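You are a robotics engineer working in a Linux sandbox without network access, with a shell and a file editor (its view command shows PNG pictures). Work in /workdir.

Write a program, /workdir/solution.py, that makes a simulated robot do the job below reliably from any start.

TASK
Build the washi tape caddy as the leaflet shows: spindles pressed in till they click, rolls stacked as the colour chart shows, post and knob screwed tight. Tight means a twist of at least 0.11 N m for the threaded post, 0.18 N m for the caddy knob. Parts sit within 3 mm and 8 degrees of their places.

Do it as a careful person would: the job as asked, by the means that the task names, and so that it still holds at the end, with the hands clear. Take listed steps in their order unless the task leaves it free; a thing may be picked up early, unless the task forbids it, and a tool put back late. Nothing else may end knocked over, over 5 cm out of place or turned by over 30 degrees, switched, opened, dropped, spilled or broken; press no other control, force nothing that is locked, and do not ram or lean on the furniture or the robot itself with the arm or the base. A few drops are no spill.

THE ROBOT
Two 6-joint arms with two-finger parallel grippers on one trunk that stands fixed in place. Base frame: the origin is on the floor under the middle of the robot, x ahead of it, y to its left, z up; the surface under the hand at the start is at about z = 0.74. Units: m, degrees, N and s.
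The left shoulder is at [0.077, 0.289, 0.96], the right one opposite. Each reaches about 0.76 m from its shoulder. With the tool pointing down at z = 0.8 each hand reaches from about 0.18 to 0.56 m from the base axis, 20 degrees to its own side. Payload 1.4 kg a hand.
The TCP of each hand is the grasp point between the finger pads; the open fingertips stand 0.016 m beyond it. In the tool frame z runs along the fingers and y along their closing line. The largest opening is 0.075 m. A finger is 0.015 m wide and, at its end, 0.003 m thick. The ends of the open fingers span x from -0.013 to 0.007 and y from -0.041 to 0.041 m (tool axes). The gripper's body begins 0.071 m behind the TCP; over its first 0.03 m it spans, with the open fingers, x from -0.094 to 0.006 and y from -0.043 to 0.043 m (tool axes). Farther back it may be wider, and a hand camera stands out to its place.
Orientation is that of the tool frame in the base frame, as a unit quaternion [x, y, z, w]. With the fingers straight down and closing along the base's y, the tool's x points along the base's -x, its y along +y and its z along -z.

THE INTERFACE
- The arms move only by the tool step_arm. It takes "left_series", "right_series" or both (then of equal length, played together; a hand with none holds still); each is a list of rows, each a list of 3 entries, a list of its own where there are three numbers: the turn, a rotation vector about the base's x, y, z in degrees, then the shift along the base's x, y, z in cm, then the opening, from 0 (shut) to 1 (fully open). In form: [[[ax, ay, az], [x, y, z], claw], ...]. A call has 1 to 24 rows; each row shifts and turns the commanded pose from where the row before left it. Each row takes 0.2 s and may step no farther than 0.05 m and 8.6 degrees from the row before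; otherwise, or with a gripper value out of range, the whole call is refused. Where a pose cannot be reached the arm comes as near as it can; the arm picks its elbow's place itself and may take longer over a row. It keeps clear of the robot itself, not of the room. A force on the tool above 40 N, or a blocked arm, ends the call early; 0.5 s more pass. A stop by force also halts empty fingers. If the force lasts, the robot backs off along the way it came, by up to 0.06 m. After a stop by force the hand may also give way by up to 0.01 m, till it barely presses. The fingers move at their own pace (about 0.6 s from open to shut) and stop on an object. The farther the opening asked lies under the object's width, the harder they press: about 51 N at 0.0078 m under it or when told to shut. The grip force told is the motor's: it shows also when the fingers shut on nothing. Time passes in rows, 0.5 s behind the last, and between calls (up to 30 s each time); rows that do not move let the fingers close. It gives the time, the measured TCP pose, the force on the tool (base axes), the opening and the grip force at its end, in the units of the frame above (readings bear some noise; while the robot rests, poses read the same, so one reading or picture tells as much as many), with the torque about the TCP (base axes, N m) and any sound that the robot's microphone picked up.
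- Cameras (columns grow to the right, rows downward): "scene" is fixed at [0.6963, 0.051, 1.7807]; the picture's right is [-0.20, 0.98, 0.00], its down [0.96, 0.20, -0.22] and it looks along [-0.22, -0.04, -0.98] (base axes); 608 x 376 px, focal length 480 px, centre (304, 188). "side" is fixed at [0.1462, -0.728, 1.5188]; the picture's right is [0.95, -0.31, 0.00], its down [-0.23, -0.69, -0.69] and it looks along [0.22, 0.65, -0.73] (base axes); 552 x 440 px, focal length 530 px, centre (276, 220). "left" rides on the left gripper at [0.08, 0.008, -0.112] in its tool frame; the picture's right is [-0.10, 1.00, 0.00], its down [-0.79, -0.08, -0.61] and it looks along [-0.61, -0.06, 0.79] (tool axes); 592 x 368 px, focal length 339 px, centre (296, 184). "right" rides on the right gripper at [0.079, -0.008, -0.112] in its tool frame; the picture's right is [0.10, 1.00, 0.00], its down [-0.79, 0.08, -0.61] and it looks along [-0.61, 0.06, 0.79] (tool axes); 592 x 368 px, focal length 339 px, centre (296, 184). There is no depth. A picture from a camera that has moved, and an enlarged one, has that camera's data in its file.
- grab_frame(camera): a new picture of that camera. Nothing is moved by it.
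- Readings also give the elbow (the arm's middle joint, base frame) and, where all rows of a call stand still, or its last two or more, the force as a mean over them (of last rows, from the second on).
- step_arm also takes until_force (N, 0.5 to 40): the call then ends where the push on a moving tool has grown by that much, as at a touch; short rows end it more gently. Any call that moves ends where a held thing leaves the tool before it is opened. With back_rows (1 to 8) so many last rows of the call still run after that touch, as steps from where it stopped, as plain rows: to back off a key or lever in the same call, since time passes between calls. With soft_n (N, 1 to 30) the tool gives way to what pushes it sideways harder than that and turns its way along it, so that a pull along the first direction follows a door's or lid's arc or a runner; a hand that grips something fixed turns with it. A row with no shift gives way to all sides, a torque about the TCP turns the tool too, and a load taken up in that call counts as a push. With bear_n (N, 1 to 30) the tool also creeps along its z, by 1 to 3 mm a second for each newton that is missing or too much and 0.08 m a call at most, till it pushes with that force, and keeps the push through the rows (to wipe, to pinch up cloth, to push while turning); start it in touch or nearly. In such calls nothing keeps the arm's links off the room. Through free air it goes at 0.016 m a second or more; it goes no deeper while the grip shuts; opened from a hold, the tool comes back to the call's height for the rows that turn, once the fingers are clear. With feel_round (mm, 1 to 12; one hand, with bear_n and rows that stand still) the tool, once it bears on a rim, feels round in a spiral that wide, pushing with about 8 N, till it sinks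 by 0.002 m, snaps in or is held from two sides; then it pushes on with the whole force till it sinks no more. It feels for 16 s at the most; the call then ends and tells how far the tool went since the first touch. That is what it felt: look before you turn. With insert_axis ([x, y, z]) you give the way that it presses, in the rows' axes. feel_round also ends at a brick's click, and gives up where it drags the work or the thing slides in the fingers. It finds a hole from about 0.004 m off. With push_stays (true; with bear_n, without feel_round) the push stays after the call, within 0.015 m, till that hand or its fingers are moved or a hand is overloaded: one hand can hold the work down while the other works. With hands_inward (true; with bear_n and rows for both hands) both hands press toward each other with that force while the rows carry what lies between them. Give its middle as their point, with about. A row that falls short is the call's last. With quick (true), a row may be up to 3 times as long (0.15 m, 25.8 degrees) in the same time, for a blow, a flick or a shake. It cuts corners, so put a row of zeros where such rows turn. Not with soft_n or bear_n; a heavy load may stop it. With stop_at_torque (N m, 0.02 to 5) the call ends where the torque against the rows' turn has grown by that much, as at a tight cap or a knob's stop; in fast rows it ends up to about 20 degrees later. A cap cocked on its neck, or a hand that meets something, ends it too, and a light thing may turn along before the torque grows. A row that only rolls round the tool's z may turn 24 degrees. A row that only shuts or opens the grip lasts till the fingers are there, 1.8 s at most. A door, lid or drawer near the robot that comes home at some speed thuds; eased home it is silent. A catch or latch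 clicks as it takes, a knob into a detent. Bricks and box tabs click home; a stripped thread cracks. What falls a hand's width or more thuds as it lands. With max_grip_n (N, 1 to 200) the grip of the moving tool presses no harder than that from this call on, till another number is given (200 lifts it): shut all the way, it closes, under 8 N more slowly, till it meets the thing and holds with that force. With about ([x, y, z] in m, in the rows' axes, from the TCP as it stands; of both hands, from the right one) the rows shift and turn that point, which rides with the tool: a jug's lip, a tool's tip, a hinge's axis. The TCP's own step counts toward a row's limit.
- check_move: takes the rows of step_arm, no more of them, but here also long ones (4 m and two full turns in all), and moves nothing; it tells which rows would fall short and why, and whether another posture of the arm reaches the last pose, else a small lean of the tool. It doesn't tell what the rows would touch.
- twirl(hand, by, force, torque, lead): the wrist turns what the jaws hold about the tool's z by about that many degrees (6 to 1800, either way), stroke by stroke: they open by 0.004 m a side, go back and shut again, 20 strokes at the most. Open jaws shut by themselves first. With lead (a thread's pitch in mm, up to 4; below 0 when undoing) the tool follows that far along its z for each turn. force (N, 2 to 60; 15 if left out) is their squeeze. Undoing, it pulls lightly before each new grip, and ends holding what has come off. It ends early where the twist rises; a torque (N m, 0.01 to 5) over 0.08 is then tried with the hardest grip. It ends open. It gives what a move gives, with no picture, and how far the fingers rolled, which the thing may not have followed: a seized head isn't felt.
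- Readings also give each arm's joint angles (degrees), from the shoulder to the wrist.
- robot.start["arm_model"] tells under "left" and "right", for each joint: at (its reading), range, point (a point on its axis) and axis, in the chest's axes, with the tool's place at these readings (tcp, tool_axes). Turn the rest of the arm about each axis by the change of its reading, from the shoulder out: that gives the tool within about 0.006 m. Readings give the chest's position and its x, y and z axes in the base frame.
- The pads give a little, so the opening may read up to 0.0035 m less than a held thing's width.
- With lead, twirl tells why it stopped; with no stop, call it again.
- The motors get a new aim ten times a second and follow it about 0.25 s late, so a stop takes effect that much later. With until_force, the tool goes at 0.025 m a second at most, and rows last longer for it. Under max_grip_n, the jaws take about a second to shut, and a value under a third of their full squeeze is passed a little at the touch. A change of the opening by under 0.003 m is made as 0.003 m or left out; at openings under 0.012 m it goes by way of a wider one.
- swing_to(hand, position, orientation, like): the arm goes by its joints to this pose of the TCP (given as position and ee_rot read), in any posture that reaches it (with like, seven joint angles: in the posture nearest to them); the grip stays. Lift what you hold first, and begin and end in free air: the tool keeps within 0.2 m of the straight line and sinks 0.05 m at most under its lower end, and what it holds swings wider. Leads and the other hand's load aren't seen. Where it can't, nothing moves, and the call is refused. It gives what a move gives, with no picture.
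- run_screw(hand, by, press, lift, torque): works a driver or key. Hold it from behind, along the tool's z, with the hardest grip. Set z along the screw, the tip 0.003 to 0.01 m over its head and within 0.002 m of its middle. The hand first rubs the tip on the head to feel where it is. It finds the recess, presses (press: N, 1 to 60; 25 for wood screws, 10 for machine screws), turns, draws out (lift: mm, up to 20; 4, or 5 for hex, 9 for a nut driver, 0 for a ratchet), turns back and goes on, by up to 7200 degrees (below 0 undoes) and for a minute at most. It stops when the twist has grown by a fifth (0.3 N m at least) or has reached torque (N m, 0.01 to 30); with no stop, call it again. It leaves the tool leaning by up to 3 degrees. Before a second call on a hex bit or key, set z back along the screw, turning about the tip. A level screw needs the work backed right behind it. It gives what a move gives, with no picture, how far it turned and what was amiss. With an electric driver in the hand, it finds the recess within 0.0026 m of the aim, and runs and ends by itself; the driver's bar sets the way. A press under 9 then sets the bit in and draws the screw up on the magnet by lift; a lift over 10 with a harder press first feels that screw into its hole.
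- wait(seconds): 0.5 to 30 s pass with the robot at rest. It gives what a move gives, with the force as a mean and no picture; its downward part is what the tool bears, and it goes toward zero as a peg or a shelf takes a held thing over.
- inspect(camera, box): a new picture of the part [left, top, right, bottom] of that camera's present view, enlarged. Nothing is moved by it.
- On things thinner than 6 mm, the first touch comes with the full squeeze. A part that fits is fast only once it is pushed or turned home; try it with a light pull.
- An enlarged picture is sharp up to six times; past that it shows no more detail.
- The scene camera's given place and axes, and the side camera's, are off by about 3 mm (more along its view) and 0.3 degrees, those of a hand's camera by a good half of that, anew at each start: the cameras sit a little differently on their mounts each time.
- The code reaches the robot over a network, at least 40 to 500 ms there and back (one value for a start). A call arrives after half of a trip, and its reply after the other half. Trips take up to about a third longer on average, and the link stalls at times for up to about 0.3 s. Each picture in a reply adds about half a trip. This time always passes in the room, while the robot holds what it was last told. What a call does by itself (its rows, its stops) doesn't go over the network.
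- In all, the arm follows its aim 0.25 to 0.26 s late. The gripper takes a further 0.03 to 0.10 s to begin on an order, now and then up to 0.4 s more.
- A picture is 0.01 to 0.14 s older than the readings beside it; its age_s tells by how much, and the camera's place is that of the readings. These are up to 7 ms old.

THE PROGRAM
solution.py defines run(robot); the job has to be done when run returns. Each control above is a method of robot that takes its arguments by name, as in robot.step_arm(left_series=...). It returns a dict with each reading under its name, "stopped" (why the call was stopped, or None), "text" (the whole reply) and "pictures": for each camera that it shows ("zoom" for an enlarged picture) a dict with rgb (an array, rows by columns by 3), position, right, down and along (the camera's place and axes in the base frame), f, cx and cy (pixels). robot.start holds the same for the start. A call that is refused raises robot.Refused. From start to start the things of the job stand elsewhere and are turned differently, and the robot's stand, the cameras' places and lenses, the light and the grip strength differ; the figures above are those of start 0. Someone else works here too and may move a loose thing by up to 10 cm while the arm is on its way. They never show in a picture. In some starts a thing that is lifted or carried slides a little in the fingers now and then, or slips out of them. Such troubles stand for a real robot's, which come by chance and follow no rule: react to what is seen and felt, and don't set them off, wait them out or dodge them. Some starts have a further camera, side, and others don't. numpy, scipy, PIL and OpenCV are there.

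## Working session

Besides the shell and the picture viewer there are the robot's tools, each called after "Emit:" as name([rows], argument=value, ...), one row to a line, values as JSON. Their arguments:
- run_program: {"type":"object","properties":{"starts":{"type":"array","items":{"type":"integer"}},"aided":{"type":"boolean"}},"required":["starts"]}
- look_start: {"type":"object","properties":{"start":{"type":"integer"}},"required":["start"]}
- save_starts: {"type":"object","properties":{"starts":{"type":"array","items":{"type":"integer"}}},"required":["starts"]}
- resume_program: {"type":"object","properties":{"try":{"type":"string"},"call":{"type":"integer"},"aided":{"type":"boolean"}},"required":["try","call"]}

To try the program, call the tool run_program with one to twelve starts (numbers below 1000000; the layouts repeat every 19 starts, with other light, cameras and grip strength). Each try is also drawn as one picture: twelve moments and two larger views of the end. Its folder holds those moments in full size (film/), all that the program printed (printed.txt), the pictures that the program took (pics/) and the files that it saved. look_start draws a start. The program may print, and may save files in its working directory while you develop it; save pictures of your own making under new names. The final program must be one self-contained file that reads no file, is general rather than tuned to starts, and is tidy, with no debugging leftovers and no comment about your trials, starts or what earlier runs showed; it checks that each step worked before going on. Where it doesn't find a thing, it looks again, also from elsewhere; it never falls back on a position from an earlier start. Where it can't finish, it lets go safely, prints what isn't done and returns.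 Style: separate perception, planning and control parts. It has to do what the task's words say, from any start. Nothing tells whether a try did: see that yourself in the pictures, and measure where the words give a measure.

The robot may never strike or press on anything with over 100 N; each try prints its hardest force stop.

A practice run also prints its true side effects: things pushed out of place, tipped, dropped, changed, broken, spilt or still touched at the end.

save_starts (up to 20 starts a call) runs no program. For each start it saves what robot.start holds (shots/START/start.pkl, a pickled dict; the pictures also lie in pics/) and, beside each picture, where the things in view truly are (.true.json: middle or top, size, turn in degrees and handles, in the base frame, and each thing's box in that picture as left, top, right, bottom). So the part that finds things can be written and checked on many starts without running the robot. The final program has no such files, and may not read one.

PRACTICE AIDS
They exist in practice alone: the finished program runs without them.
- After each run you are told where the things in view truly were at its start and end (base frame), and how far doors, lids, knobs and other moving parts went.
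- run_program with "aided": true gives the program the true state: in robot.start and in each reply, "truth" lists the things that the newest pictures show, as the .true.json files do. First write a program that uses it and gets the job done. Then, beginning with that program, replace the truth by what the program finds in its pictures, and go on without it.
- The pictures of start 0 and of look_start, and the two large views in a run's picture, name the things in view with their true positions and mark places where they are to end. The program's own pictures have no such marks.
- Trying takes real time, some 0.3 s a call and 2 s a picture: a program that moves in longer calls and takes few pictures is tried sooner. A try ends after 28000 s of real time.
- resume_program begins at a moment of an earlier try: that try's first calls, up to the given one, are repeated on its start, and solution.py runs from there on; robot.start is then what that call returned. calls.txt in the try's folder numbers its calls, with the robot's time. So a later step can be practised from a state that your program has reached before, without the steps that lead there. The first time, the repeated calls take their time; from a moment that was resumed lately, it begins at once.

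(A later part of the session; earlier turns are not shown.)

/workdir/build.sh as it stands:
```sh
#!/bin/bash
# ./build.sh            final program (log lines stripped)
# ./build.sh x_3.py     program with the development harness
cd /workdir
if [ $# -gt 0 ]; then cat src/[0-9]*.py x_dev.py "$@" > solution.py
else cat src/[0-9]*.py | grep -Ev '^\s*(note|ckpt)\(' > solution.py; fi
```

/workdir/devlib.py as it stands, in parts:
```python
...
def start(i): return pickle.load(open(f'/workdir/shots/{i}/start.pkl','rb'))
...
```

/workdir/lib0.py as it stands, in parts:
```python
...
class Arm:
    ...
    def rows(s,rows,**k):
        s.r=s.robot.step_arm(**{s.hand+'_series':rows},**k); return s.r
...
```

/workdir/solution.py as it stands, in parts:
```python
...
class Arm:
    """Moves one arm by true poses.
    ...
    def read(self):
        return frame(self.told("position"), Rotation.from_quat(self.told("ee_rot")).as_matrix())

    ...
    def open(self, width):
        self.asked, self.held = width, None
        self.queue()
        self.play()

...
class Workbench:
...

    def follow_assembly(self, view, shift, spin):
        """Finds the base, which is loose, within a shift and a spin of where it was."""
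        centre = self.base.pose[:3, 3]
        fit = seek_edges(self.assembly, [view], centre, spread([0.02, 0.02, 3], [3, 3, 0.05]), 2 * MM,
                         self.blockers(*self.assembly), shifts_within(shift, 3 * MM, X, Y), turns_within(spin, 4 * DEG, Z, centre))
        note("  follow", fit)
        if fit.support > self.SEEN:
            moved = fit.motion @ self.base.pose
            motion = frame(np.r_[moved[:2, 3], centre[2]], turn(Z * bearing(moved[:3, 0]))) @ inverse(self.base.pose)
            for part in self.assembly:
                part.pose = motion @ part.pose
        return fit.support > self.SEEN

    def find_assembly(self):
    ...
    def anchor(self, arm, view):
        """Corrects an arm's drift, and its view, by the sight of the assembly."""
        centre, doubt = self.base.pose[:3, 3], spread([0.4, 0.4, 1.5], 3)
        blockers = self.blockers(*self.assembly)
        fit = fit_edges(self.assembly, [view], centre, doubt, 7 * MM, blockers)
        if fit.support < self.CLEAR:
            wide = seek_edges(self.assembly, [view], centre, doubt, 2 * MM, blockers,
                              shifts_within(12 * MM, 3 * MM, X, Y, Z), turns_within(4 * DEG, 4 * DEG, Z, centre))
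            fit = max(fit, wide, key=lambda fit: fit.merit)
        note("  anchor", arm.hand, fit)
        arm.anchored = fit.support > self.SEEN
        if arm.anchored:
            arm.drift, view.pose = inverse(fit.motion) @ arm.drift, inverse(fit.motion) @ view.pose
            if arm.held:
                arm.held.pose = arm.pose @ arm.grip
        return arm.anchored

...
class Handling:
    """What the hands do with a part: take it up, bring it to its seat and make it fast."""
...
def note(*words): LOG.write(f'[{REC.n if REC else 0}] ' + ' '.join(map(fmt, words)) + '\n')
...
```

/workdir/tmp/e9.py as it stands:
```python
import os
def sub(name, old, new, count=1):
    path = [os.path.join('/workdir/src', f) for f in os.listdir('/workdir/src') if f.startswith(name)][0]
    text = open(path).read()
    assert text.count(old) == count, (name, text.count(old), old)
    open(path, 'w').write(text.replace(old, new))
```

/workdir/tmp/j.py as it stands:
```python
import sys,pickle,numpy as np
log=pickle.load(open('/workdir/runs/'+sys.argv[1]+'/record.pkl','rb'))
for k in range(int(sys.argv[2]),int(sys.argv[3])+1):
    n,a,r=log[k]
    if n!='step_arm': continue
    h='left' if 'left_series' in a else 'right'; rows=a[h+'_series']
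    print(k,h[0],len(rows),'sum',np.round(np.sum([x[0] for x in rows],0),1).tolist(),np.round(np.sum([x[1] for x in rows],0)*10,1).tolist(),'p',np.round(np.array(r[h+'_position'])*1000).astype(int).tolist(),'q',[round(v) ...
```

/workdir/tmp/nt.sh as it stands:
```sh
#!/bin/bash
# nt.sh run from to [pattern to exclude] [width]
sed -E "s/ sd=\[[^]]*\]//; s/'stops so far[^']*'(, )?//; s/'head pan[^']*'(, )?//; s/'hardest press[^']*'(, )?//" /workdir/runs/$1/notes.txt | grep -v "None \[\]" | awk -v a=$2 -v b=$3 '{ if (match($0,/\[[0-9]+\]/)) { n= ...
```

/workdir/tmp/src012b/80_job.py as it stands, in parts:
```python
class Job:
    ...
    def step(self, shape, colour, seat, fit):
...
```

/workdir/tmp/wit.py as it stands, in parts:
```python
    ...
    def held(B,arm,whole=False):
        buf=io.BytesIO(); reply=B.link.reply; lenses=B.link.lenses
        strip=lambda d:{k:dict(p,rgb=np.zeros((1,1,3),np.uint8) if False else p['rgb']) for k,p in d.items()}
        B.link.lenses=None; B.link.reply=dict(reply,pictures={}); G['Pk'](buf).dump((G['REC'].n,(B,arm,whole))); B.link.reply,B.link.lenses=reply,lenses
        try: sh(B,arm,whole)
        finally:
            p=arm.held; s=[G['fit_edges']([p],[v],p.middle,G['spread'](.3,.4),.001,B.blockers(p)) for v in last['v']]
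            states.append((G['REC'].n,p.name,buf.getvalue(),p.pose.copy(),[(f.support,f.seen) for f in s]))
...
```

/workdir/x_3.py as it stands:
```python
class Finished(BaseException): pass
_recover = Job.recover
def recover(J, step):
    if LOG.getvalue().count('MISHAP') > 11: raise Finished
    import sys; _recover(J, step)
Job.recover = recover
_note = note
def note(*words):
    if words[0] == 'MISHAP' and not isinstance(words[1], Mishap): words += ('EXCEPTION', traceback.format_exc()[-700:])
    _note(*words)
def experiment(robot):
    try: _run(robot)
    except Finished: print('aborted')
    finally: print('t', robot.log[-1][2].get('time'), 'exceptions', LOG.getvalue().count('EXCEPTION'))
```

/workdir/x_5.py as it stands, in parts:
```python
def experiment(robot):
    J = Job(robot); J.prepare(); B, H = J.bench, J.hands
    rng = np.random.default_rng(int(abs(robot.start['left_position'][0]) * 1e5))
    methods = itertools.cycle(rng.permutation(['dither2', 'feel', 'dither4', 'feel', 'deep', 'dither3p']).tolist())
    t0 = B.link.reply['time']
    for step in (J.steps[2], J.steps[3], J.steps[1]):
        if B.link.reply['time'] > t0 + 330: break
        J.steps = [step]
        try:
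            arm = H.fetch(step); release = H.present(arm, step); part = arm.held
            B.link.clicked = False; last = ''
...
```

```bash
cd /workdir; tmp/nt.sh 021_start42 600 670 "zzz" 170; echo; tmp/nt.sh 021_start75 200 240 "follow|anchor" 170
```

```text
[601] follow sup=0.43/1295 d=[ 0. 0. 0.31 0.06 -0.07 -0.01]
[601] seated sup=0.56/119 d=[ 0.07 -0.01 -0. -0.13 0.02 -0.3 ] [-0.12 0.04 3.7 ]
[604] turned 99.63 of 104 False [ 0.26 0.48 0.29 -2.96 0.22 -3.21] 0.0304 [-5.9, -0.1, 9.5] [0.04, -0.11, 0.08]
[606] follow sup=0.43/1290 d=[ 0. 0. -0.1 0.12 -0.2 -0.01]
[606] seated sup=0.59/119 d=[ 0.1 0.06 0. -0.22 0.02 -0.46] [-0.24 0.06 3.54]
[609] turned 99.58 of 104 False [ 0.33 0.46 0.43 -2.47 -0.38 -3.34] 0.0304 [-7.1, 0.7, 8.6] [0.03, -0.18, 0.11]
[611] follow sup=0.42/1276 d=[ 0. 0. -0.07 0.22 -0.23 -0.01]
[611] seated sup=0.60/119 d=[ 0.05 0.05 -0. -0.31 0.09 -0.79] [-0.33 0.1 3.21]
[614] turned 99.66 of 104 False [ 0.63 0.25 0.52 -2.95 -0.72 -3.46] 0.0304 [-5.6, 0.2, 10.3] [0.0, -0.12, 0.11]
[616] follow sup=0.41/1274 d=[ 0. 0. -0.2 -0.09 0.37 -0.01]
[616] seated sup=0.64/119 d=[ 0.08 0.11 0. -0.39 0.08 -1.07] [-0.43 0.1 2.93]
[619] turned 99.29 of 104 False [ 0.25 0.47 0.67 -2.84 0.02 -3.2 ] 0.0304 [3.9, -3.4, 12.1] [0.14, 0.02, 0.07]
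[621] follow sup=0.41/1268 d=[ 0. 0. -0.32 0.07 -0.26 -0. ]
[621] seated sup=0.63/119 d=[ 0.07 -0.03 -0. -0.32 0.07 -1.33] [-0.31 0.1 2.67]
[624] turned 99.65 of 104 False [ 0.4 0.48 0.23 -2.41 -0.06 -3.65] 0.0304 [-7.2, 0.4, 8.9] [-0.01, -0.27, 0.08]
[626] follow sup=0.41/1274 d=[ 0. 0. -0.49 -0.27 0.72 -0. ]
[626] seated sup=0.62/119 d=[ 0.08 0.01 -0. -0.45 0.1 -1.61] [-0.45 0.13 2.39]
[629] turned 98.93 of 104 False [ 0.85 0.51 1.1 -3.37 1.41 -2.28] 0.0304 [0.0, -1.8, 10.4] [0.02, -0.01, 0.09]
[631] follow sup=0.42/1271 d=[ 0. 0. -0.25 -0.65 0.29 -0. ]
[631] seated sup=0.65/118 d=[ 0.03 0.05 -0. -0.46 0.13 -2.06] [-0.48 0.14 1.94]
[634] turned 103.6 of 108 False [ 0.7 0.52 0.33 -3.37 0.91 -2.5 ] 0.0304 [-7.5, 0.6, 8.0] [0.01, -0.23, 0.11]
[636] follow sup=0.40/1268 d=[ 0. 0. 0.68 0.17 -0.33 -0. ]
[636] seated sup=0.67/117 d=[ 0.05 -0.02 -0. -0.18 0.09 -2.25] [-0.17 0.1 1.75]
[639] turned 103.5 of 108 False [ 0.09 0.7 0.63 -2.95 0.75 -2.5 ] 0.0304 [-6.6, -0.4, 11.2] [0.05, -0.21, 0.09]
[641] follow sup=0.40/1266 d=[ 0. 0. 0.08 0.05 -0.28 -0.01]
[641] seated sup=0.65/115 d=[ 0.07 -0.01 -0. -0.26 0.09 -2.39] [-0.26 0.11 1.61]
[644] turned 103.4 of 108 False [ 0.61 0.37 0.68 -2.89 0.51 -2.86] 0.0304 [-7.3, 0.4, 9.2] [0.02, -0.22, 0.13]
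[646] follow sup=0.39/1253 d=[ 0. 0. -0.02 0.72 2.56 -0. ]
[646] MISHAP the base is not where it was
[646] STEP knob 1275
[652] follow sup=0.48/1117 d=[ 0. 0. -1.06 2.34 4.57 0. ]
[657] anchor left sup=0.55/1384 d=[-0.18 -0.18 0.78 0.77 -3.39 3.71]
[658] anchor right sup=0.44/1339 d=[ 0.07 0. 0.73 -0.34 0.32 1.49]
[658] seated sup=0.70/235 d=[-0. -0.05 0. -0.52 0.17 -2.43] [-0.5 0.17 1.57]
[660] anchor left sup=0.51/428 d=[-0.03 -0.49 0.38 5.74 -1.56 0.52]
[663] shut 0.0304 27.2 [-0.12 -0.08 0.04 -0.04 -0.71 0.26]
[665] turned 67.57 of 80 False [ 0.35 2.27 0.62 -7.74 0.79 -3.14] 0.0304 [4.9, -5.6, 10.7] [0.0, 0.04, 0.06]
[667] follow sup=0.43/1296 d=[-0. 0. -0.48 1.51 0.17 -0.01]
[667] seated sup=0.70/119 d=[ 0.01 0.03 -0. -0.62 0.23 -2.86] [-0.63 0.24 1.14]
[670] turned 102.7 of 108 False [ 0.3 1.1 1.49 -2.67 -0.12 -3.44] 0.0308 [-6.3, 0.0, 7.5] [0.03, -0.13, 0.18]

[200] eased [-0.31 0.36 -0.22 -0.53 -0.29 0.95] [2.4, 1.1, 0.7]
[203] follow sup=0.69/497 d=[ 0. -0. -0.3 1.43 0.92 0.02]
[204] anchor left sup=0.76/395 d=[-0.14 0.05 0.15 -1.57 -0.54 1.08]
[204] seated sup=0.84/293 d=[-0.03 -0.01 -0.05 -0.28 -0.01 -4.43] [-0.28 -0.03 0.57]
[204] CKPT 3 cpu 66.03
[204] STEP right spindle 417.2
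[209] pick spindle right 29.05 sup=0.42/110 d=[ -0.04 -0. 2.23 -20.72 12.18 -1.91]
[209] reversed 2.595 against 2.84
[212] pick spindle right 11.88 sup=0.35/131 d=[-0.18 0. -0.35 -1.89 4.43 -7.67]
[212] reversed 5.181 against 2.297
[212] MISHAP no hand can get at the spindle
[212] STEP right spindle 497.2
[218] follow sup=0.83/659 d=[ 0. 0. -0.32 -0.68 -3.4 -0. ]
[230] doubted []
[234] pick spindle left 2.995 sup=0.88/134 d=[-0.01 0.05 0.2 2.78 1.07 0.97]
[234] reversed 7.285 against 8.507
[237] shut 0.0217 41.5 [ 0.12 -0.13 0.26 -0.13 0.53 0.49]
[239] anchor right sup=0.77/651 d=[-0.24 0.01 -0.13 0.13 2.21 -0.27]
[239] place 1.001 lean 45
```

```bash
cd /workdir; python tmp/j.py 021_start41 445 478 | cut -c1-220; echo; python tmp/j.py 021_start44 473 487 | cut -c1-220; cat src/25_linkage.py; grep -h " follow sup" runs/02[01]*/notes.txt runs/018*/notes.txt | sed 's/.*sup=\([0-9.]*\)\/\([0-9]*\).*/\1/' | sort -n | uniq -c | head -20
```

```text
445 r 4 sum [0.4, -0.2, 0.4] [0.4, 0.8, 45.1] p [544, 98, 820] q [41, 60, 58, 17, 97, 8] F [2.6, 3.2, -1.7] w 0.0386 
447 r 13 sum [-8.3, 3.2, 61.4] [-14.1, -211.6, 60.1] p [527, -111, 880] q [14, 45, 68, 54, 52, -75] F [-10.3, -0.5, -0.8] w 0.0386 
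450 r 10 sum [1.2, 0.2, -0.2] [2.9, 4.4, -32.8] p [532, -108, 852] q [14, 48, 69, 50, 52, -75] F [-5.9, -1.4, 0.6] w 0.0386 
453 r 8 sum [0.5, 0.0, 0.0] [-1.4, -0.4, 0.7] p [533, -109, 852] q [14, 48, 69, 49, 51, -75] F [-3.3, 0.7, 1.2] w 0.0386 
456 r 9 sum [0.0, -0.1, 0.1] [-0.8, 0.8, 0.0] p [532, -108, 853] q [14, 48, 70, 49, 51, -75] F [1.0, -0.1, 1.1] w 0.0386 
459 r 9 sum [-0.1, 0.1, 0.2] [-1.2, 1.3, 0.2] p [531, -107, 854] q [14, 48, 70, 49, 51, -75] F [0.1, -0.7, 1.6] w 0.0386 
462 r 9 sum [0.1, 0.0, 0.2] [-4.7, 0.1, 0.1] p [526, -107, 853] q [14, 47, 71, 49, 50, -76] F [-9.1, -1.2, -0.1] w 0.0386 
465 r 8 sum [-0.1, -0.2, -0.0] [8.5, -3.9, -0.4] p [534, -110, 854] q [14, 49, 68, 51, 50, -76] F [-0.2, -0.3, 1.2] w 0.0386 
468 r 9 sum [-0.3, 0.1, -0.4] [-2.7, 3.1, 0.1] p [531, -107, 854] q [14, 48, 70, 49, 50, -75] F [1.6, 0.0, 0.8] w 0.0386 
471 r 9 sum [0.1, 0.0, 0.2] [-3.4, -2.5, 0.3] p [528, -110, 854] q [14, 47, 71, 49, 50, -75] F [0.3, -0.9, 1.0] w 0.0386 
474 r 8 sum [-0.1, -0.0, 0.0] [7.7, 3.0, -0.6] p [536, -107, 855] q [14, 49, 67, 50, 50, -75] F [-0.5, 0.3, 2.5] w 0.0386 
477 r 9 sum [-0.2, -0.1, 0.2] [-4.9, 0.7, 0.4] p [531, -107, 855] q [14, 48, 69, 50, 51, -76] F [-3.4, -0.2, 0.5] w 0.0386 

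474 r 11 sum [1.5, 1.0, 3.8] [-46.1, 268.6, 70.1] p [559, -54, 887] q [28, 49, 58, 43, 101, 25] F [-9.2, -5.2, -2.7] w 0.0316 
477 r 4 sum [-0.2, -0.4, -0.9] [6.2, -4.6, -17.7] p [564, -59, 870] q [27, 50, 60, 39, 102, 25] F [-0.1, 0.6, 0.2] w 0.0316 
480 r 7 sum [0.5, 0.0, 0.3] [1.9, -0.7, -10.0] p [567, -60, 864] q [27, 50, 62, 37, 101, 25] F [1.1, 0.6, 5.8] w 0.0316 
483 r 8 sum [0.2, -3.1, -0.1] [-1.1, 0.5, -0.9] p [567, -59, 862] q [27, 48, 68, 31, 102, 24] F [0.5, -0.4, 5.6] w 0.0316 
486 r 8 sum [0.2, -3.7, -0.3] [-2.0, 2.7, -0.2] p [566, -58, 862] q [28, 45, 75, 24, 104, 24] F [1.0, -1.5, 4.9] w 0.0316 
def tool_turn(yaw, lean):
    """The tool's rotation with its fingers leaning from straight down towards the bearing yaw."""
    return turn(Z * yaw) @ turn(Y * (np.pi - lean))


class Linkage:
    """One arm. Its joints are yaw, shoulder, elbow, wrist pitch, wrist side and roll."""

    SHOULDER_OUT, UPPER_ARM, FOREARM, WRIST, HAND, SIDESTEP = 0.02, 0.264, 0.2522, 0.074, 0.166, 0.044
    MOTOR_OUT, THICKNESS = 0.065, 0.048
    CRANK = 13.75 * DEG
    LOWEST = np.array([-140, -60, 36, -88, -88, -118]) * DEG
    HIGHEST = np.array([140, 115, 175, 88, 88, 118]) * DEG
    STIFFNESS = np.array([350, 340, 250, 17, 11, 10])  # N m per radian
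    CAMERA, CAMERA_ROOM = np.array([0.08, 0, -0.112, 1]), 0.09

    def __init__(self, origin):
        self.origin = np.asarray(origin, float)

    def joints(self, poses):
        """The joint angles for tool poses; the arm is stretched out straight where it is too short."""
        x, z = poses[..., :3, 0], poses[..., :3, 2]
        wrist = poses[..., :3, 3] - self.HAND * z - self.SIDESTEP * x - self.origin
        yaw = np.arctan2(wrist[..., 1], wrist[..., 0])
        outward = around(yaw)
        side = np.arcsin(np.clip((z * np.cross(Z, outward)).sum(-1), -1, 1))
        pitch = np.arctan2((z * outward).sum(-1), z[..., 2]) % (2 * np.pi)
        out = (wrist * outward).sum(-1) - self.SHOULDER_OUT - self.WRIST * np.sin(pitch)
        up = wrist[..., 2] - self.WRIST * np.cos(pitch)
        a, b = self.UPPER_ARM, self.FOREARM
        cosine = (out ** 2 + up ** 2 - a * a - b * b) / (2 * a * b)
        bend = np.arccos(np.clip(cosine, -1, 1))
        shoulder = np.arctan2(out, up) - np.arctan2(b * np.sin(bend), a + b * np.cos(bend))
        elbow = bend + self.CRANK
        unrolled = np.cos(pitch)[..., None] * outward - np.sin(pitch)[..., None] * Z
        roll = np.arctan2((x * np.cross(z, unrolled)).sum(-1), (x * unrolled).sum(-1))
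        return np.stack([yaw, shoulder, elbow, pitch - shoulder - elbow, side, roll], -1)

    def bones(self, joints):
        """The places of the shoulder, the elbow and the two wrist joints."""
        yaw, shoulder, elbow, pitch = np.moveaxis(joints, -1, 0)[:4]
        outward = around(yaw)
        points = [self.origin + self.SHOULDER_OUT * outward]
        for size, slope in ((self.UPPER_ARM, shoulder), (self.FOREARM, shoulder + elbow - self.CRANK),
                            (self.WRIST, shoulder + elbow + pitch)):
            points.append(points[-1] + size * (np.sin(slope)[..., None] * outward + np.cos(slope)[..., None] * Z))
        return np.stack(points, -2)

    def balls(self, joints):
        """Balls that outline the links, from the shoulder to the motor that stands out from the wrist."""
        bones, pitch = self.bones(joints), joints[..., 1:4].sum(-1, keepdims=True)
        points = [bones[..., k, :] + share * (bones[..., k + 1, :] - bones[..., k, :])
                  for k, count in enumerate((6, 6, 2)) for share in np.arange(1, count + 1) / count]
        motor = points[-1] + self.MOTOR_OUT * (np.sin(pitch) * Z - np.cos(pitch) * around(joints[..., 0]))
        points = np.stack([*points, motor], -2)
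        return np.concatenate([points, np.full(points.shape[:-1] + (1,), self.THICKNESS)], -1)

    def tool(self, joints):
        """The tool poses at joint angles."""
        outward = around(joints[..., 0])
        pitch, side, roll = joints[..., 1:4].sum(-1, keepdims=True), joints[..., 4:5], joints[..., 5:6]
        z = np.cos(side) * (np.sin(pitch) * outward + np.cos(pitch) * Z) + np.sin(side) * np.cross(Z, outward)
        unrolled = np.cos(pitch) * outward - np.sin(pitch) * Z
        x = np.cos(roll) * unrolled + np.sin(roll) * np.cross(z, unrolled)
        poses = np.zeros(joints.shape[:-1] + (4, 4))
        position = self.bones(joints)[..., 3, :] + self.HAND * z + self.SIDESTEP * x
        poses[..., :3, :] = np.stack([x, np.cross(z, x), z, position], -1)
        poses[..., 3, 3] = 1
        return poses

    def wind_up(self, joints, push):
        """How far past these angles the soft joints have to aim for the pads to press down with push (N)."""
        nudges = 1e-4 * np.eye(7, 6, -1)
        heights = self.tool(joints[..., None, :] + nudges)[..., 2, :] @ [0, 0, 9 * MM, 1]
        return push * (heights[..., :1] - heights[..., 1:]) / 1e-4 / self.STIFFNESS

    def camera_gap(self, joints):
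        """How much nearer to the upper arm the hand's camera may come."""
        shoulder, elbow = np.moveaxis(self.bones(joints), -2, 0)[:2]
        camera, upper = self.tool(joints)[..., :3, :] @ self.CAMERA - shoulder, unit(elbow - shoulder)
        along = np.clip((camera * upper).sum(-1, keepdims=True), 0, self.UPPER_ARM)
        return np.linalg.norm(camera - along * upper, axis=-1) - self.CAMERA_ROOM

    def slack(self, joints):
        """The angle that is left to the nearest limit; below zero past it or out of reach."""
        limits = np.minimum(joints - self.LOWEST, self.HIGHEST - joints).min(-1)
        return np.minimum(limits, self.camera_gap(joints) / 0.15)


      9 0.31
      1 0.32
      7 0.36
      2 0.37
      1 0.38
      1 0.39
      3 0.40
      4 0.41
      2 0.42
      9 0.43
      8 0.44
     12 0.45
     18 0.46
     21 0.47
     13 0.48
     17 0.49
     25 0.50
     19 0.51
     32 0.52
     36 0.53
```

```bash
cd /workdir; cat tmp/pics.py | head -20; python tmp/pics.py 021_start41 451 452 463 464
```

```text
import sys,os; sys.path.insert(0,'/workdir')
from replay import *
ims=[]; cols=2
if os.path.exists('/workdir/tmp/o.png'): os.remove('/workdir/tmp/o.png')
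for a in sys.argv[1:]:
    if not a.isdigit(): log=pickle.load(open('/workdir/runs/'+a.split('/')[-1]+'/record.pkl','rb')); tag=a.split('start')[-1]; continue
    k=int(a)
    while not log[k][2]['pictures']: k-=1
    r=unpack(log[k][2]); im=list(r['pictures'].values())[0]['rgb'].copy(); cv2.putText(im,f'{tag}: {k} {log[k][1]["camera"]}',(4,18),0,.6,(255,0,0),2); ims.append(cv2.resize(im,(592,368)))
while len(ims)%2: ims.append(ims[0]*0)
cv2.imwrite('/workdir/tmp/o.png',np.vstack([np.hstack(ims[k:k+2]) for k in range(0,len(ims),2)])[...,::-1])
```

View /workdir/tmp/o.png

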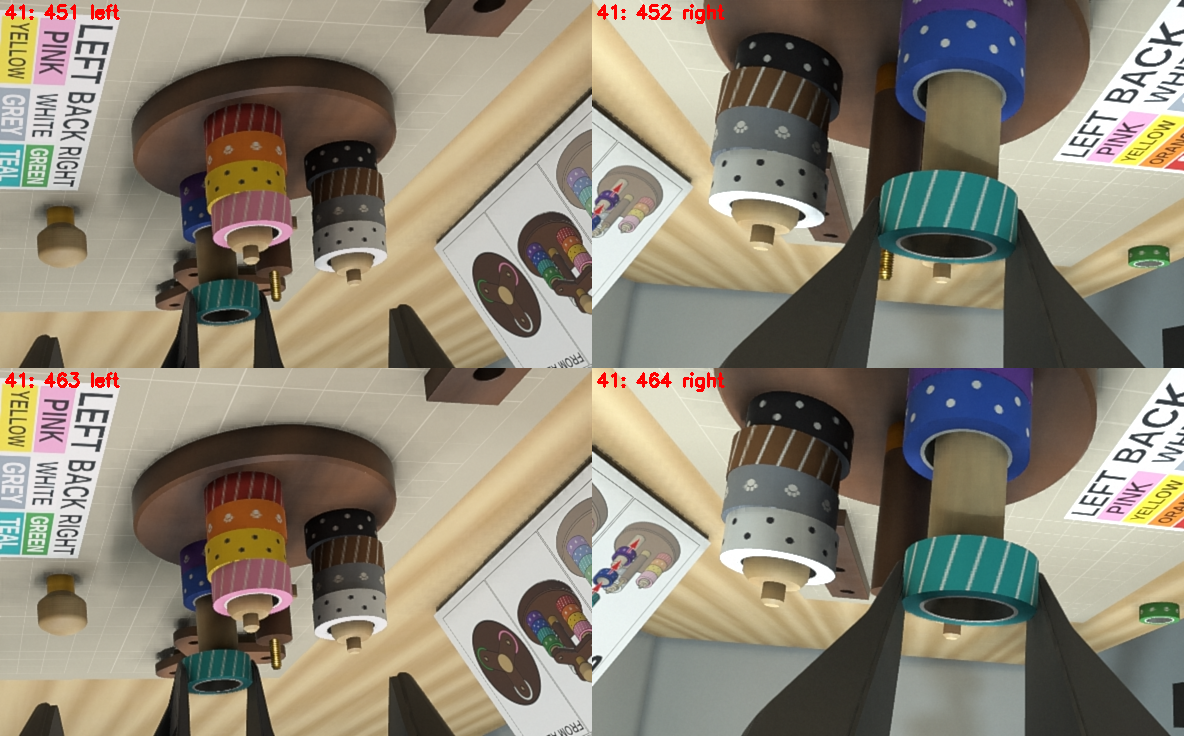

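```bash
cd /workdir/tmp; cat > e22.py <<'EOF'
from e9 import sub
sub('70', '''        note("  follow", fit)
        if fit.support > self.SEEN:
''', '''        note("  follow", fit)
        if self.shows_assembly(fit):
''')
sub('70', '''                part.pose = motion @ part.pose
        return fit.support > self.SEEN
''', '''                part.pose = motion @ part.pose
        return self.shows_assembly(fit)
''')
sub('70', "arm.anchored = fit.support > self.SEEN", "arm.anchored = self.shows_assembly(fit)")
sub('70', '''    def follow_assembly(self, view, shift, spin):
''', '''    def shows_assembly(self, fit):
        """The more edges of the assembly are in sight, the smaller the share of them that proves a fit."""
        return fit.support > self.SEEN or fit.merit > 7.5

    def follow_assembly(self, view, shift, spin):
''')
EOF
python e22.py; cd ..; cat src/40_survey.py; cat > x_8.py <<'EOF'
exec(open('/workdir/x_3.py').read().replace('> 11', '> 22'))
# drops put in on purpose: the claw opens for some rows while a part is lifted or carried
_fetch, _play, _present = Handling.fetch, Arm.play, Handling.present
DROP = {'plan': None, 'armed': None}
def fetch(H, step):
    if DROP['plan'] is None:
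        rng = np.random.default_rng(int(abs(H.bench.link.robot.start['left_position'][1]) * 1e4)); DROP['rng'] = rng
        names = ['post', rng.choice(['back', 'left', 'right']) + ' spindle', *[c + ' roll' for c in rng.choice(['black', 'grey', 'red', 'yellow', 'blue', 'green'], 2, replace=False)], 'plate', 'knob']
        DROP['plan'] = {n: ('lift' if rng.random() < 0.55 else 'travel') for n in names if rng.random() < 0.8}
        print('drops', DROP['plan'])
    DROP['armed'] = DROP['plan'].pop(step.name, None); DROP['seen'] = 0
    try: return _fetch(H, step)
    except BaseException:
        if DROP['armed']: DROP['plan'][step.name] = DROP['armed']
        raise
def play(arm, **options):
    if DROP['armed'] and arm.held and len(arm.rows) > 2:
        DROP['seen'] += 1
        if DROP['seen'] == {'lift': 1, 'travel': 2}[DROP['armed']]:
            k = max(1, int(len(arm.rows) * (DROP['rng'].uniform(0.5, 0.9) if DROP['armed'] == 'lift' else DROP['rng'].uniform(0.15, 0.5))))
            claw = min(1.0, (arm.opening + 0.012) / 0.075)
            arm.rows = arm.rows[:k] + [[r[0], r[1], claw] for r in arm.rows[k:k + 2]] + [[[0, 0, 0], [0, 0, 0], c] for c in (claw, claw, 0, 0, 0, 0, 0)]
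            note('DROP', arm.held.name, DROP['armed'], k); DROP['armed'] = None
            _play(arm); arm.wanted = arm.aim = arm.joints
            return 'the held thing left the tool'
    return _play(arm, **options)
Handling.fetch, Arm.play = fetch, play
EOF
python - <<'EOF'
s=open('/workdir/x_8.py').read().split('\n',1)[1]
open('/workdir/x_8.py','w').write(open('/workdir/x_3.py').read().replace('> 11','> 22')+s)
EOF
./build.sh x_8.py; python -c "compile(open('solution.py').read(),'s','exec')"; timeout 500 python mock.py x_3.py 0 5 | tail -8
```

```text
class Scene:
    """What is known to stand on the table."""

    def __init__(self):
        self.parts = []

    def all(self, shape):
        return [part for part in self.parts if part.shape is shape]

    def the(self, shape):
        return self.all(shape)[0]

    def screens(self, part):
        """The things that may hide some of a part."""
        return [other for other in self.near(part.middle, 0.15, [part]) if other.shape not in (MAT, CHART)]

    def near(self, place, radius, but=()):
        return [part for part in self.parts
                if part not in but and length(part.middle - place) < radius + part.shape.extent]

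    def floors(self):
        return [part for part in self.parts if part.shape in (MAT, RACK, BASE)]

    def ground(self, points):
        """The height of the surface that a thing would rest on at these points."""
        flat = np.array(points, float).reshape(-1, 3)
        heights = np.full(len(flat), TABLE_HEIGHT)
        for floor in self.floors():
            flat[:, 2] = floor.pose[2, 3] - 2.5 * MM
            heights = np.where(floor.gap(flat) < 0, np.maximum(heights, floor.pose[2, 3]), heights)
        return heights.reshape(np.shape(points)[:-1])

    def settled(self, part):
        """The part as it comes to rest at its place: flat, or tipped over the mat's edge."""
        skin = apply(part.pose, part.shape.skin(3 * MM)) - part.middle

        def height(rotation):
            points = skin @ rotation.T
            return float((self.ground(points + part.middle) - points[:, 2]).max())

        best, lowest = np.eye(3), height(np.eye(3))
        under = self.ground(skin[skin[:, 2] < skin[:, 2].min() + 4 * MM] + part.middle)
        if np.ptp(under) > 0 and self.all(MAT):
            for axis in np.r_[self.the(MAT).pose[:3, :2].T, -self.the(MAT).pose[:3, :2].T]:
                for tilt in np.arange(2, 29, 2) * DEG:
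                    level = height(turn(axis * tilt))
                    if level < lowest - 0.2 * MM:
                        best, lowest = turn(axis * tilt), level
        centre = np.r_[part.middle[:2], lowest]
        return part.at(frame(centre, best) @ frame(-part.middle) @ part.pose)

    def crowded(self, part):
        """Whether the part would be inside a known one."""
        skin = apply(part.pose, part.shape.skin(6 * MM) * 0.75 + part.shape.middle * 0.25)
        return any(other.gap(skin).min() < -1.5 * MM for other in self.near(part.middle, part.shape.extent)
                   if other.shape not in (MAT, CHART, RACK))


def rest_guesses(scene, part, eye):
    """Where along its line of sight a spotted part may rest, and how it would lie there."""
    if isinstance(part.shape, Slab) or part.shape is BASE:
        return [part]
    if part.shape is SPINDLE and part.axis[2] > 0.9:
        holes = [apply(rack.pose, hole) for rack in scene.all(RACK) for hole in RACK_HOLES]
        return [part.at(frame(hole)) for hole in holes if length(hole - part.pose[:3, 3]) < 8 * MM]
    if part.shape is PLATE:
        return [part]
    guesses = []
    for level in sorted({TABLE_HEIGHT, *(floor.pose[2, 3] for floor in scene.floors())}):
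        sight = (part.middle - eye) / (part.middle[2] - eye[2])
        moved = part.at(shifted(part.pose, sight * (level - TopView.LEVEL)))
        for nudge in np.array([(0, 0, 0), (3, 3, 0), (-3, -3, 0), (3, -3, 0), (-3, 3, 0)]) * MM:
            if abs(scene.ground(moved.middle + nudge) - level) < MM:
                rested = scene.settled(moved.at(shifted(moved.pose, nudge)))
                back = part.middle + sight * (rested.middle[2] - part.middle[2]) - rested.middle
                guess = rested.at(shifted(rested.pose, back))
                if all(angle_between(guess.axis, other.axis) > 5 * DEG
                       or abs(guess.middle[2] - other.middle[2]) > 2.5 * MM for other in guesses):
                    guesses.append(guess)
    return guesses


def rest_doubt(part, shift):
    """How far off a resting part may be, if its place is known to within shift (MM)."""
    slope = angle_between(part.axis, Z)
    tipped = min(slope, abs(slope - np.pi / 2), np.pi - slope) > 1.5 * DEG
    tilt, rise = (5, 2) if tipped else (0.3, 0.3)
    spin = 0.3 if isinstance(part.shape, Turned) and not part.shape.holes and abs(part.axis[2]) > 0.7 else 5
    return spread([tilt, tilt, spin], [shift, shift, rise])


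def refit(scene, part, views, doubt, reach, blockers=()):
    """The part moved onto its edges in the views, and the fit that did it."""
    fit = fit_edges([part], views, part.middle, doubt, reach, [*scene.screens(part), *blockers])
    return part.at(fit.motion @ part.pose), fit


def tint(scene, part, points, views, blockers=()):
    """The colour at some points of a part, in logarithms, against the mat's in the same light."""
    ring = part.middle + np.concatenate([(part.shape.extent * share + 12 * MM) * around(np.arange(36) * 10 * DEG)
                                         for share in (1.0, 1.25, 1.5)])
    ring[:, 2] = scene.ground(ring)
    ring = ring[(ring[:, 2] < TopView.LEVEL + MM) & (scene.the(CHART).gap(ring) > 2 * MM)]
    for blocker in (*scene.near(part.middle, 0.2, [part, scene.the(MAT)]), *blockers):
        points, ring = (spots[~blocker.hides(spots, views[0].eye)] for spots in (points, ring))
    tints = []
    for view in views:
        own, ground = points[view.shows(points)], ring[view.shows(ring)]
        if len(own) > 2 and len(ground) > 5:
            light = np.log(view.colours(ground) + 20) - (ground[:, 2:] < TABLE_HEIGHT + MM) * TABLE_TINT
            tints.extend(np.log(view.colours(own) + 20) - np.median(light, axis=0))
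    return np.median(tints, axis=0) if tints else None


TABLE_TINT = np.array([0.02, -0.06, -0.18])
TINTS = {"black": (-0.92, -0.87, -0.78), "brown": (-0.21, -0.44, -0.65), "grey": (-0.11, -0.05, 0.0),
         "white": (0.26, 0.28, 0.30), "red": (0.09, -0.68, -0.66), "orange": (0.22, -0.20, -0.77),
         "yellow": (0.24, 0.18, -0.69), "pink": (0.23, -0.05, 0.12), "purple": (-0.24, -0.52, 0.12),
         "blue": (-0.74, -0.41, 0.12), "teal": (-0.84, 0.03, 0.08), "green": (-0.58, -0.01, -0.49)}


def name_colours(tints, names):
    """Gives each tint a different one of the names; None where none is near enough."""
    misses = np.linalg.norm(np.array(tints)[:, None] - np.array([TINTS[name] for name in names]), axis=2)
    named = [None] * len(tints)
    for row, column in zip(*linear_sum_assignment(np.minimum(misses, 0.8) ** 2)):
        if misses[row, column] < 0.55:
            named[row] = names[column]
    return named


def read_chart(scene, views, blockers=()):
    """The colours of each stack from the bottom up, or None if the chart can't be read."""
    chart = scene.the(CHART)
    ends = np.array([(x, y, 0) for x in (-4, -2, 0, 2, 4) for y in (-27.2, -26.2, 26.2, 27.2)]) * MM
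    cells = [X * x + Y * y for y in CHART_COLUMNS.values() for x in CHART_ROWS]
    for pose in (chart.pose, chart.pose @ frame(rotation=turn(Z * np.pi))):
        tints = [tint(scene, chart, apply(pose, centre + ends), views, blockers) for centre in cells]
        if all(cell is not None for cell in tints):
            names = name_colours(tints, list(TINTS))
            if None not in names:
                return {stack: names[4 * k:4 * k + 4] for k, stack in enumerate(CHART_COLUMNS)}
    return None


def leaflet_behind(mat):
    """The leaflet leans back from a line just behind the mat."""
    back = mat.pose[:3, 0] * np.sign(mat.pose[0, 0])
    rotation = turn(Z * bearing(back)) @ turn(Y * -61 * DEG)
    foot = np.r_[(mat.pose[:3, 3] + back * (MAT.size[0] / 2 + 0.03))[:2], TABLE_HEIGHT]
    return Part(LEAFLET, frame(foot + rotation[:, 0] * LEAFLET.size[0] / 2, rotation))


class Search:
    """Looks through views from one eye for the parts that the scene still lacks."""

    WORKSPACE = ((0.15, -0.58), (0.82, 0.58))
    # Shape, how many there are, the least merit, and the ways that it lies: (tilt, turns, sweep, rise, patch).
    USUAL = [(MAT, 1, 0.45, [(0, 120, 180, -MAT_HEIGHT, 1.2)]),
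             (CHART, 1, 0.55, [(0, 120, 360, 0, 1.2)]),
             (BASE, 1, 0.5, [(0, 12, 120, 0, 0.3)]),
             (RACK, 1, 0.58, [(0, 45, 180, 0, 1.2)]),
             (PLATE, 1, 0.5, [(0, 20, 120, 8 * MM, 0.3)]),
             (ROLL, 12, 0.55, [(0, 1, 360, 0, 0.2)]),
             (SPINDLE, 3, 0.42, [(90, 45, 360, 0, 0.25), (0, 1, 360, 2 * MM, 0.05)]),
             (POST, 1, 0.58, [(0, 1, 360, 0, 0.05)]),
             (KNOB, 1, 0.4, [(0, 1, 360, 0, 0.2)])]
    FALLEN = [(PLATE, 1, 0.5, [(0, 20, 120, 0, 0.3), (0, 20, 120, -MAT_HEIGHT, 0.3)]),
              (ROLL, 12, 0.5, [(90, 18, 180, 0, 0.2)]),
              (POST, 1, 0.5, [(90, 45, 360, 0, 0.25)]),
              (KNOB, 1, 0.42, [(90, 24, 360, 0, 0.2), (180, 1, 360, 0, 0.2)])]

    def __init__(self, scene, views, blockers, region=WORKSPACE, phantoms=()):
        """phantoms are parts that once seemed to be there, and weren't at a closer look."""
        self.scene, self.views, self.blockers, self.region, self.phantoms = scene, views, blockers, region, phantoms
        self.nearness = float(np.clip(views[0].eye[2] - TABLE_HEIGHT, 0.45, 1.0))
        self.tops = {}

    @classmethod
    def grid(cls, spacing):
        """Spots all over the table."""
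        axes = (np.arange(low, high, spacing) for low, high in zip(*cls.WORKSPACE))
        return np.array([(x, y, TopView.LEVEL) for x, y in itertools.product(*axes)])

    @classmethod
    def within_sight(cls, scene, view, gripper, phantoms=()):
        """A search of as much of the table as a hand's camera shows well."""
        grid = cls.grid(0.02)
        shown = grid[view.shows(grid) & (np.linalg.norm(grid - view.eye, axis=1) < 0.52), :2]
        region = (shown.min(0), shown.max(0) + 0.02) if len(shown) else cls.WORKSPACE
        return cls(scene, [view], [ROBOT_BENCH, gripper], region, phantoms)

    @staticmethod
    def lacks(scene, wanted):
        return any(len(scene.all(shape)) < count for shape, count, *_ in wanted)

    def recheck(self, parts):
        """Drops those of some known parts that the views don't bear out, and gives them."""
        doubted = [part for part in parts
                   if refit(self.scene, part, self.views, rest_doubt(part, 3), 4 * MM, self.blockers)[1].support < 0.45]
        self.scene.parts = [part for part in self.scene.parts if part not in doubted]
        return doubted

    @classmethod
    def restore(cls, scene, parts):
        """Takes back known parts that a search has neither found nor ruled out: they may be hidden."""
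        for part in parts:
            most = 1 if part.colour else next(count for shape, count, *_ in cls.USUAL if shape is part.shape)
            if sum(other.name == part.name for other in scene.parts) < most and not scene.crowded(part):
                scene.parts.append(part)

    def top(self, shape):
        coarse = isinstance(shape, Slab)
        if coarse not in self.tops:
            self.tops[coarse] = TopView(self.views, self.region, *((3 * MM, 0.42) if coarse else (1.5 * MM, 0.11)))
            self.tops[coarse].erase([part for part in self.scene.parts if not (coarse and part.shape is MAT)])
        self.tops[coarse].blank(self.blockers + [leaflet_behind(mat) for mat in self.scene.all(MAT)])
        return self.tops[coarse]

    def run(self, wanted):
        for shape, count, least, ways in wanted:
            lacking = count - len(self.scene.all(shape))
            if lacking > 0 and (shape is MAT or self.scene.all(MAT)):
                found = [pair for way in ways for pair in self.spot(shape, way, lacking)]
                self.take(shape, [part for merit, part in sorted(found, key=lambda pair: -pair[0]) if merit > least], lacking)

    def take(self, shape, candidates, lacking):
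        taken = []
        for part in candidates:
            ruled_out = any(other.shape is shape and length(other.middle - part.middle) < 10 * MM for other in self.phantoms)
            if len(taken) < lacking and not ruled_out and not self.scene.crowded(part):
                taken.append(part)
                self.scene.parts.append(part)
        if shape is ROLL and taken:
            self.name_rolls(taken)
        for top in self.tops.values():
            top.erase([part for part in taken if part.shape is not MAT])

    def name_rolls(self, rolls):
        tints = {roll: tint(self.scene, roll, roll.face, self.views, self.blockers) for roll in rolls}
        tints = {roll: value for roll, value in tints.items() if value is not None}
        free = [name for name in TINTS if all(roll.colour != name for roll in self.scene.all(ROLL))]
        for roll, name in zip(tints, name_colours(list(tints.values()), free) if tints else ()):
            roll.colour = name
        self.scene.parts = [part for part in self.scene.parts if part.shape is not ROLL or part.colour]

    def spot(self, shape, way, lacking):
        """The places where a shape is seen to lie in one way, as (merit, part)."""
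        top, tried, found = self.top(shape), [], []
        likeness = top.paleness(self.scene.the(MAT)) if shape in (SPINDLE, KNOB) else None
        parts = [Part(shape, pose) for pose in resting_poses(shape, *way[:4])]
        for score, part in top.matches(parts, way[4] * self.nearness, likeness):
            if len(tried) == 3 + lacking + 2 * (shape is SPINDLE) * lacking:
                break
            if all(length(part.middle - other.middle) > 15 * MM or part.axis @ other.axis < 0.7 for other in tried):
                guesses = [guess for guess in rest_guesses(self.scene, part, top.eye) if self.plausible(guess)]
                if guesses:
                    tried.append(part)
                    part, fit = self.best_fit(guesses, 2 * top.cell)
                    if part.lying:
                        part, fit = self.best_fit([part, *part.lookalikes], 2 * top.cell)
                    found.append(((fit.support + score) / 2, part))
        return found

    def plausible(self, part):
        """Whether there is room for a part, and enough of it shows from behind the known ones to judge by."""
        return not self.scene.crowded(part) and (
            isinstance(part.shape, Slab) or exposure(part, self.views[0].eye, self.scene.screens(part)) > 0.55)

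    def best_fit(self, guesses, reach):
        return max((refit(self.scene, guess, self.views, rest_doubt(guess, 3), reach, self.blockers) for guess in guesses),
                   key=lambda pair: pair[1].support)


    fit = fit_edges([part], [view], part.middle, doubt, 7 * MM, blockers)
  File "/workdir/mock.py", line 40, in <lambda>
    G['fit_edges']=lambda parts,views,pivot,doubt,reach,blockers=(),start=None: G['Fit'](np.eye(4),pivot,doubt,.9,100)
                                                                                ~~~~~~~~^^^^^^^^^^^^^^^^^^^^^^^^^^^^^^
TypeError: Fit.__init__() takes 5 positional arguments but 6 were given

calls 13 cpu 3
5 sim 25 pics 7 calls 6 [] 1 relays 0
```

```bash
cd /workdir; sed -i "s/G\['Fit'\](np.eye(4),pivot,doubt,.9,100)/G['Fit'](np.eye(4),pivot,doubt,[np.full(100,.9)])/" mock.py; grep -n "Fit'\]" mock.py | cut -c1-200;  timeout 550 python mock.py x_3.py 0 5 | tail -8
```

```text
40:    G['fit_edges']=lambda parts,views,pivot,doubt,reach,blockers=(),start=None: G['Fit'](np.eye(4),pivot,doubt,[np.full(100,.9)])
41:    G['seek_edges']=lambda parts,views,pivot,doubt,*a: G['Fit'](np.eye(4),pivot,doubt,[np.full(100,.9)])
The caddy is built.
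t 900.8 exceptions 0
calls 549 cpu 40
0 sim 901 pics 201 calls 348 [] 18 relays 3
The caddy is built.
t 851.0 exceptions 0
calls 535 cpu 117
5 sim 851 pics 196 calls 339 [] 18 relays 1
```

```bash
cd /workdir; ./build.sh x_8.py; tail -32 solution.py | head -12
```

```text
    if words[0] == 'MISHAP' and not isinstance(words[1], Mishap): words += ('EXCEPTION', traceback.format_exc()[-700:])
    _note(*words)
def experiment(robot):
    try: _run(robot)
    except Finished: print('aborted')
    finally: print('t', robot.log[-1][2].get('time'), 'exceptions', LOG.getvalue().count('EXCEPTION'))
# drops put in on purpose: the claw opens for some rows while a part is lifted or carried
_fetch, _play, _present = Handling.fetch, Arm.play, Handling.present
DROP = {'plan': None, 'armed': None}
def fetch(H, step):
    if DROP['plan'] is None:
        rng = np.random.default_rng(int(abs(H.bench.link.robot.start['left_position'][1]) * 1e4)); DROP['rng'] = rng
```

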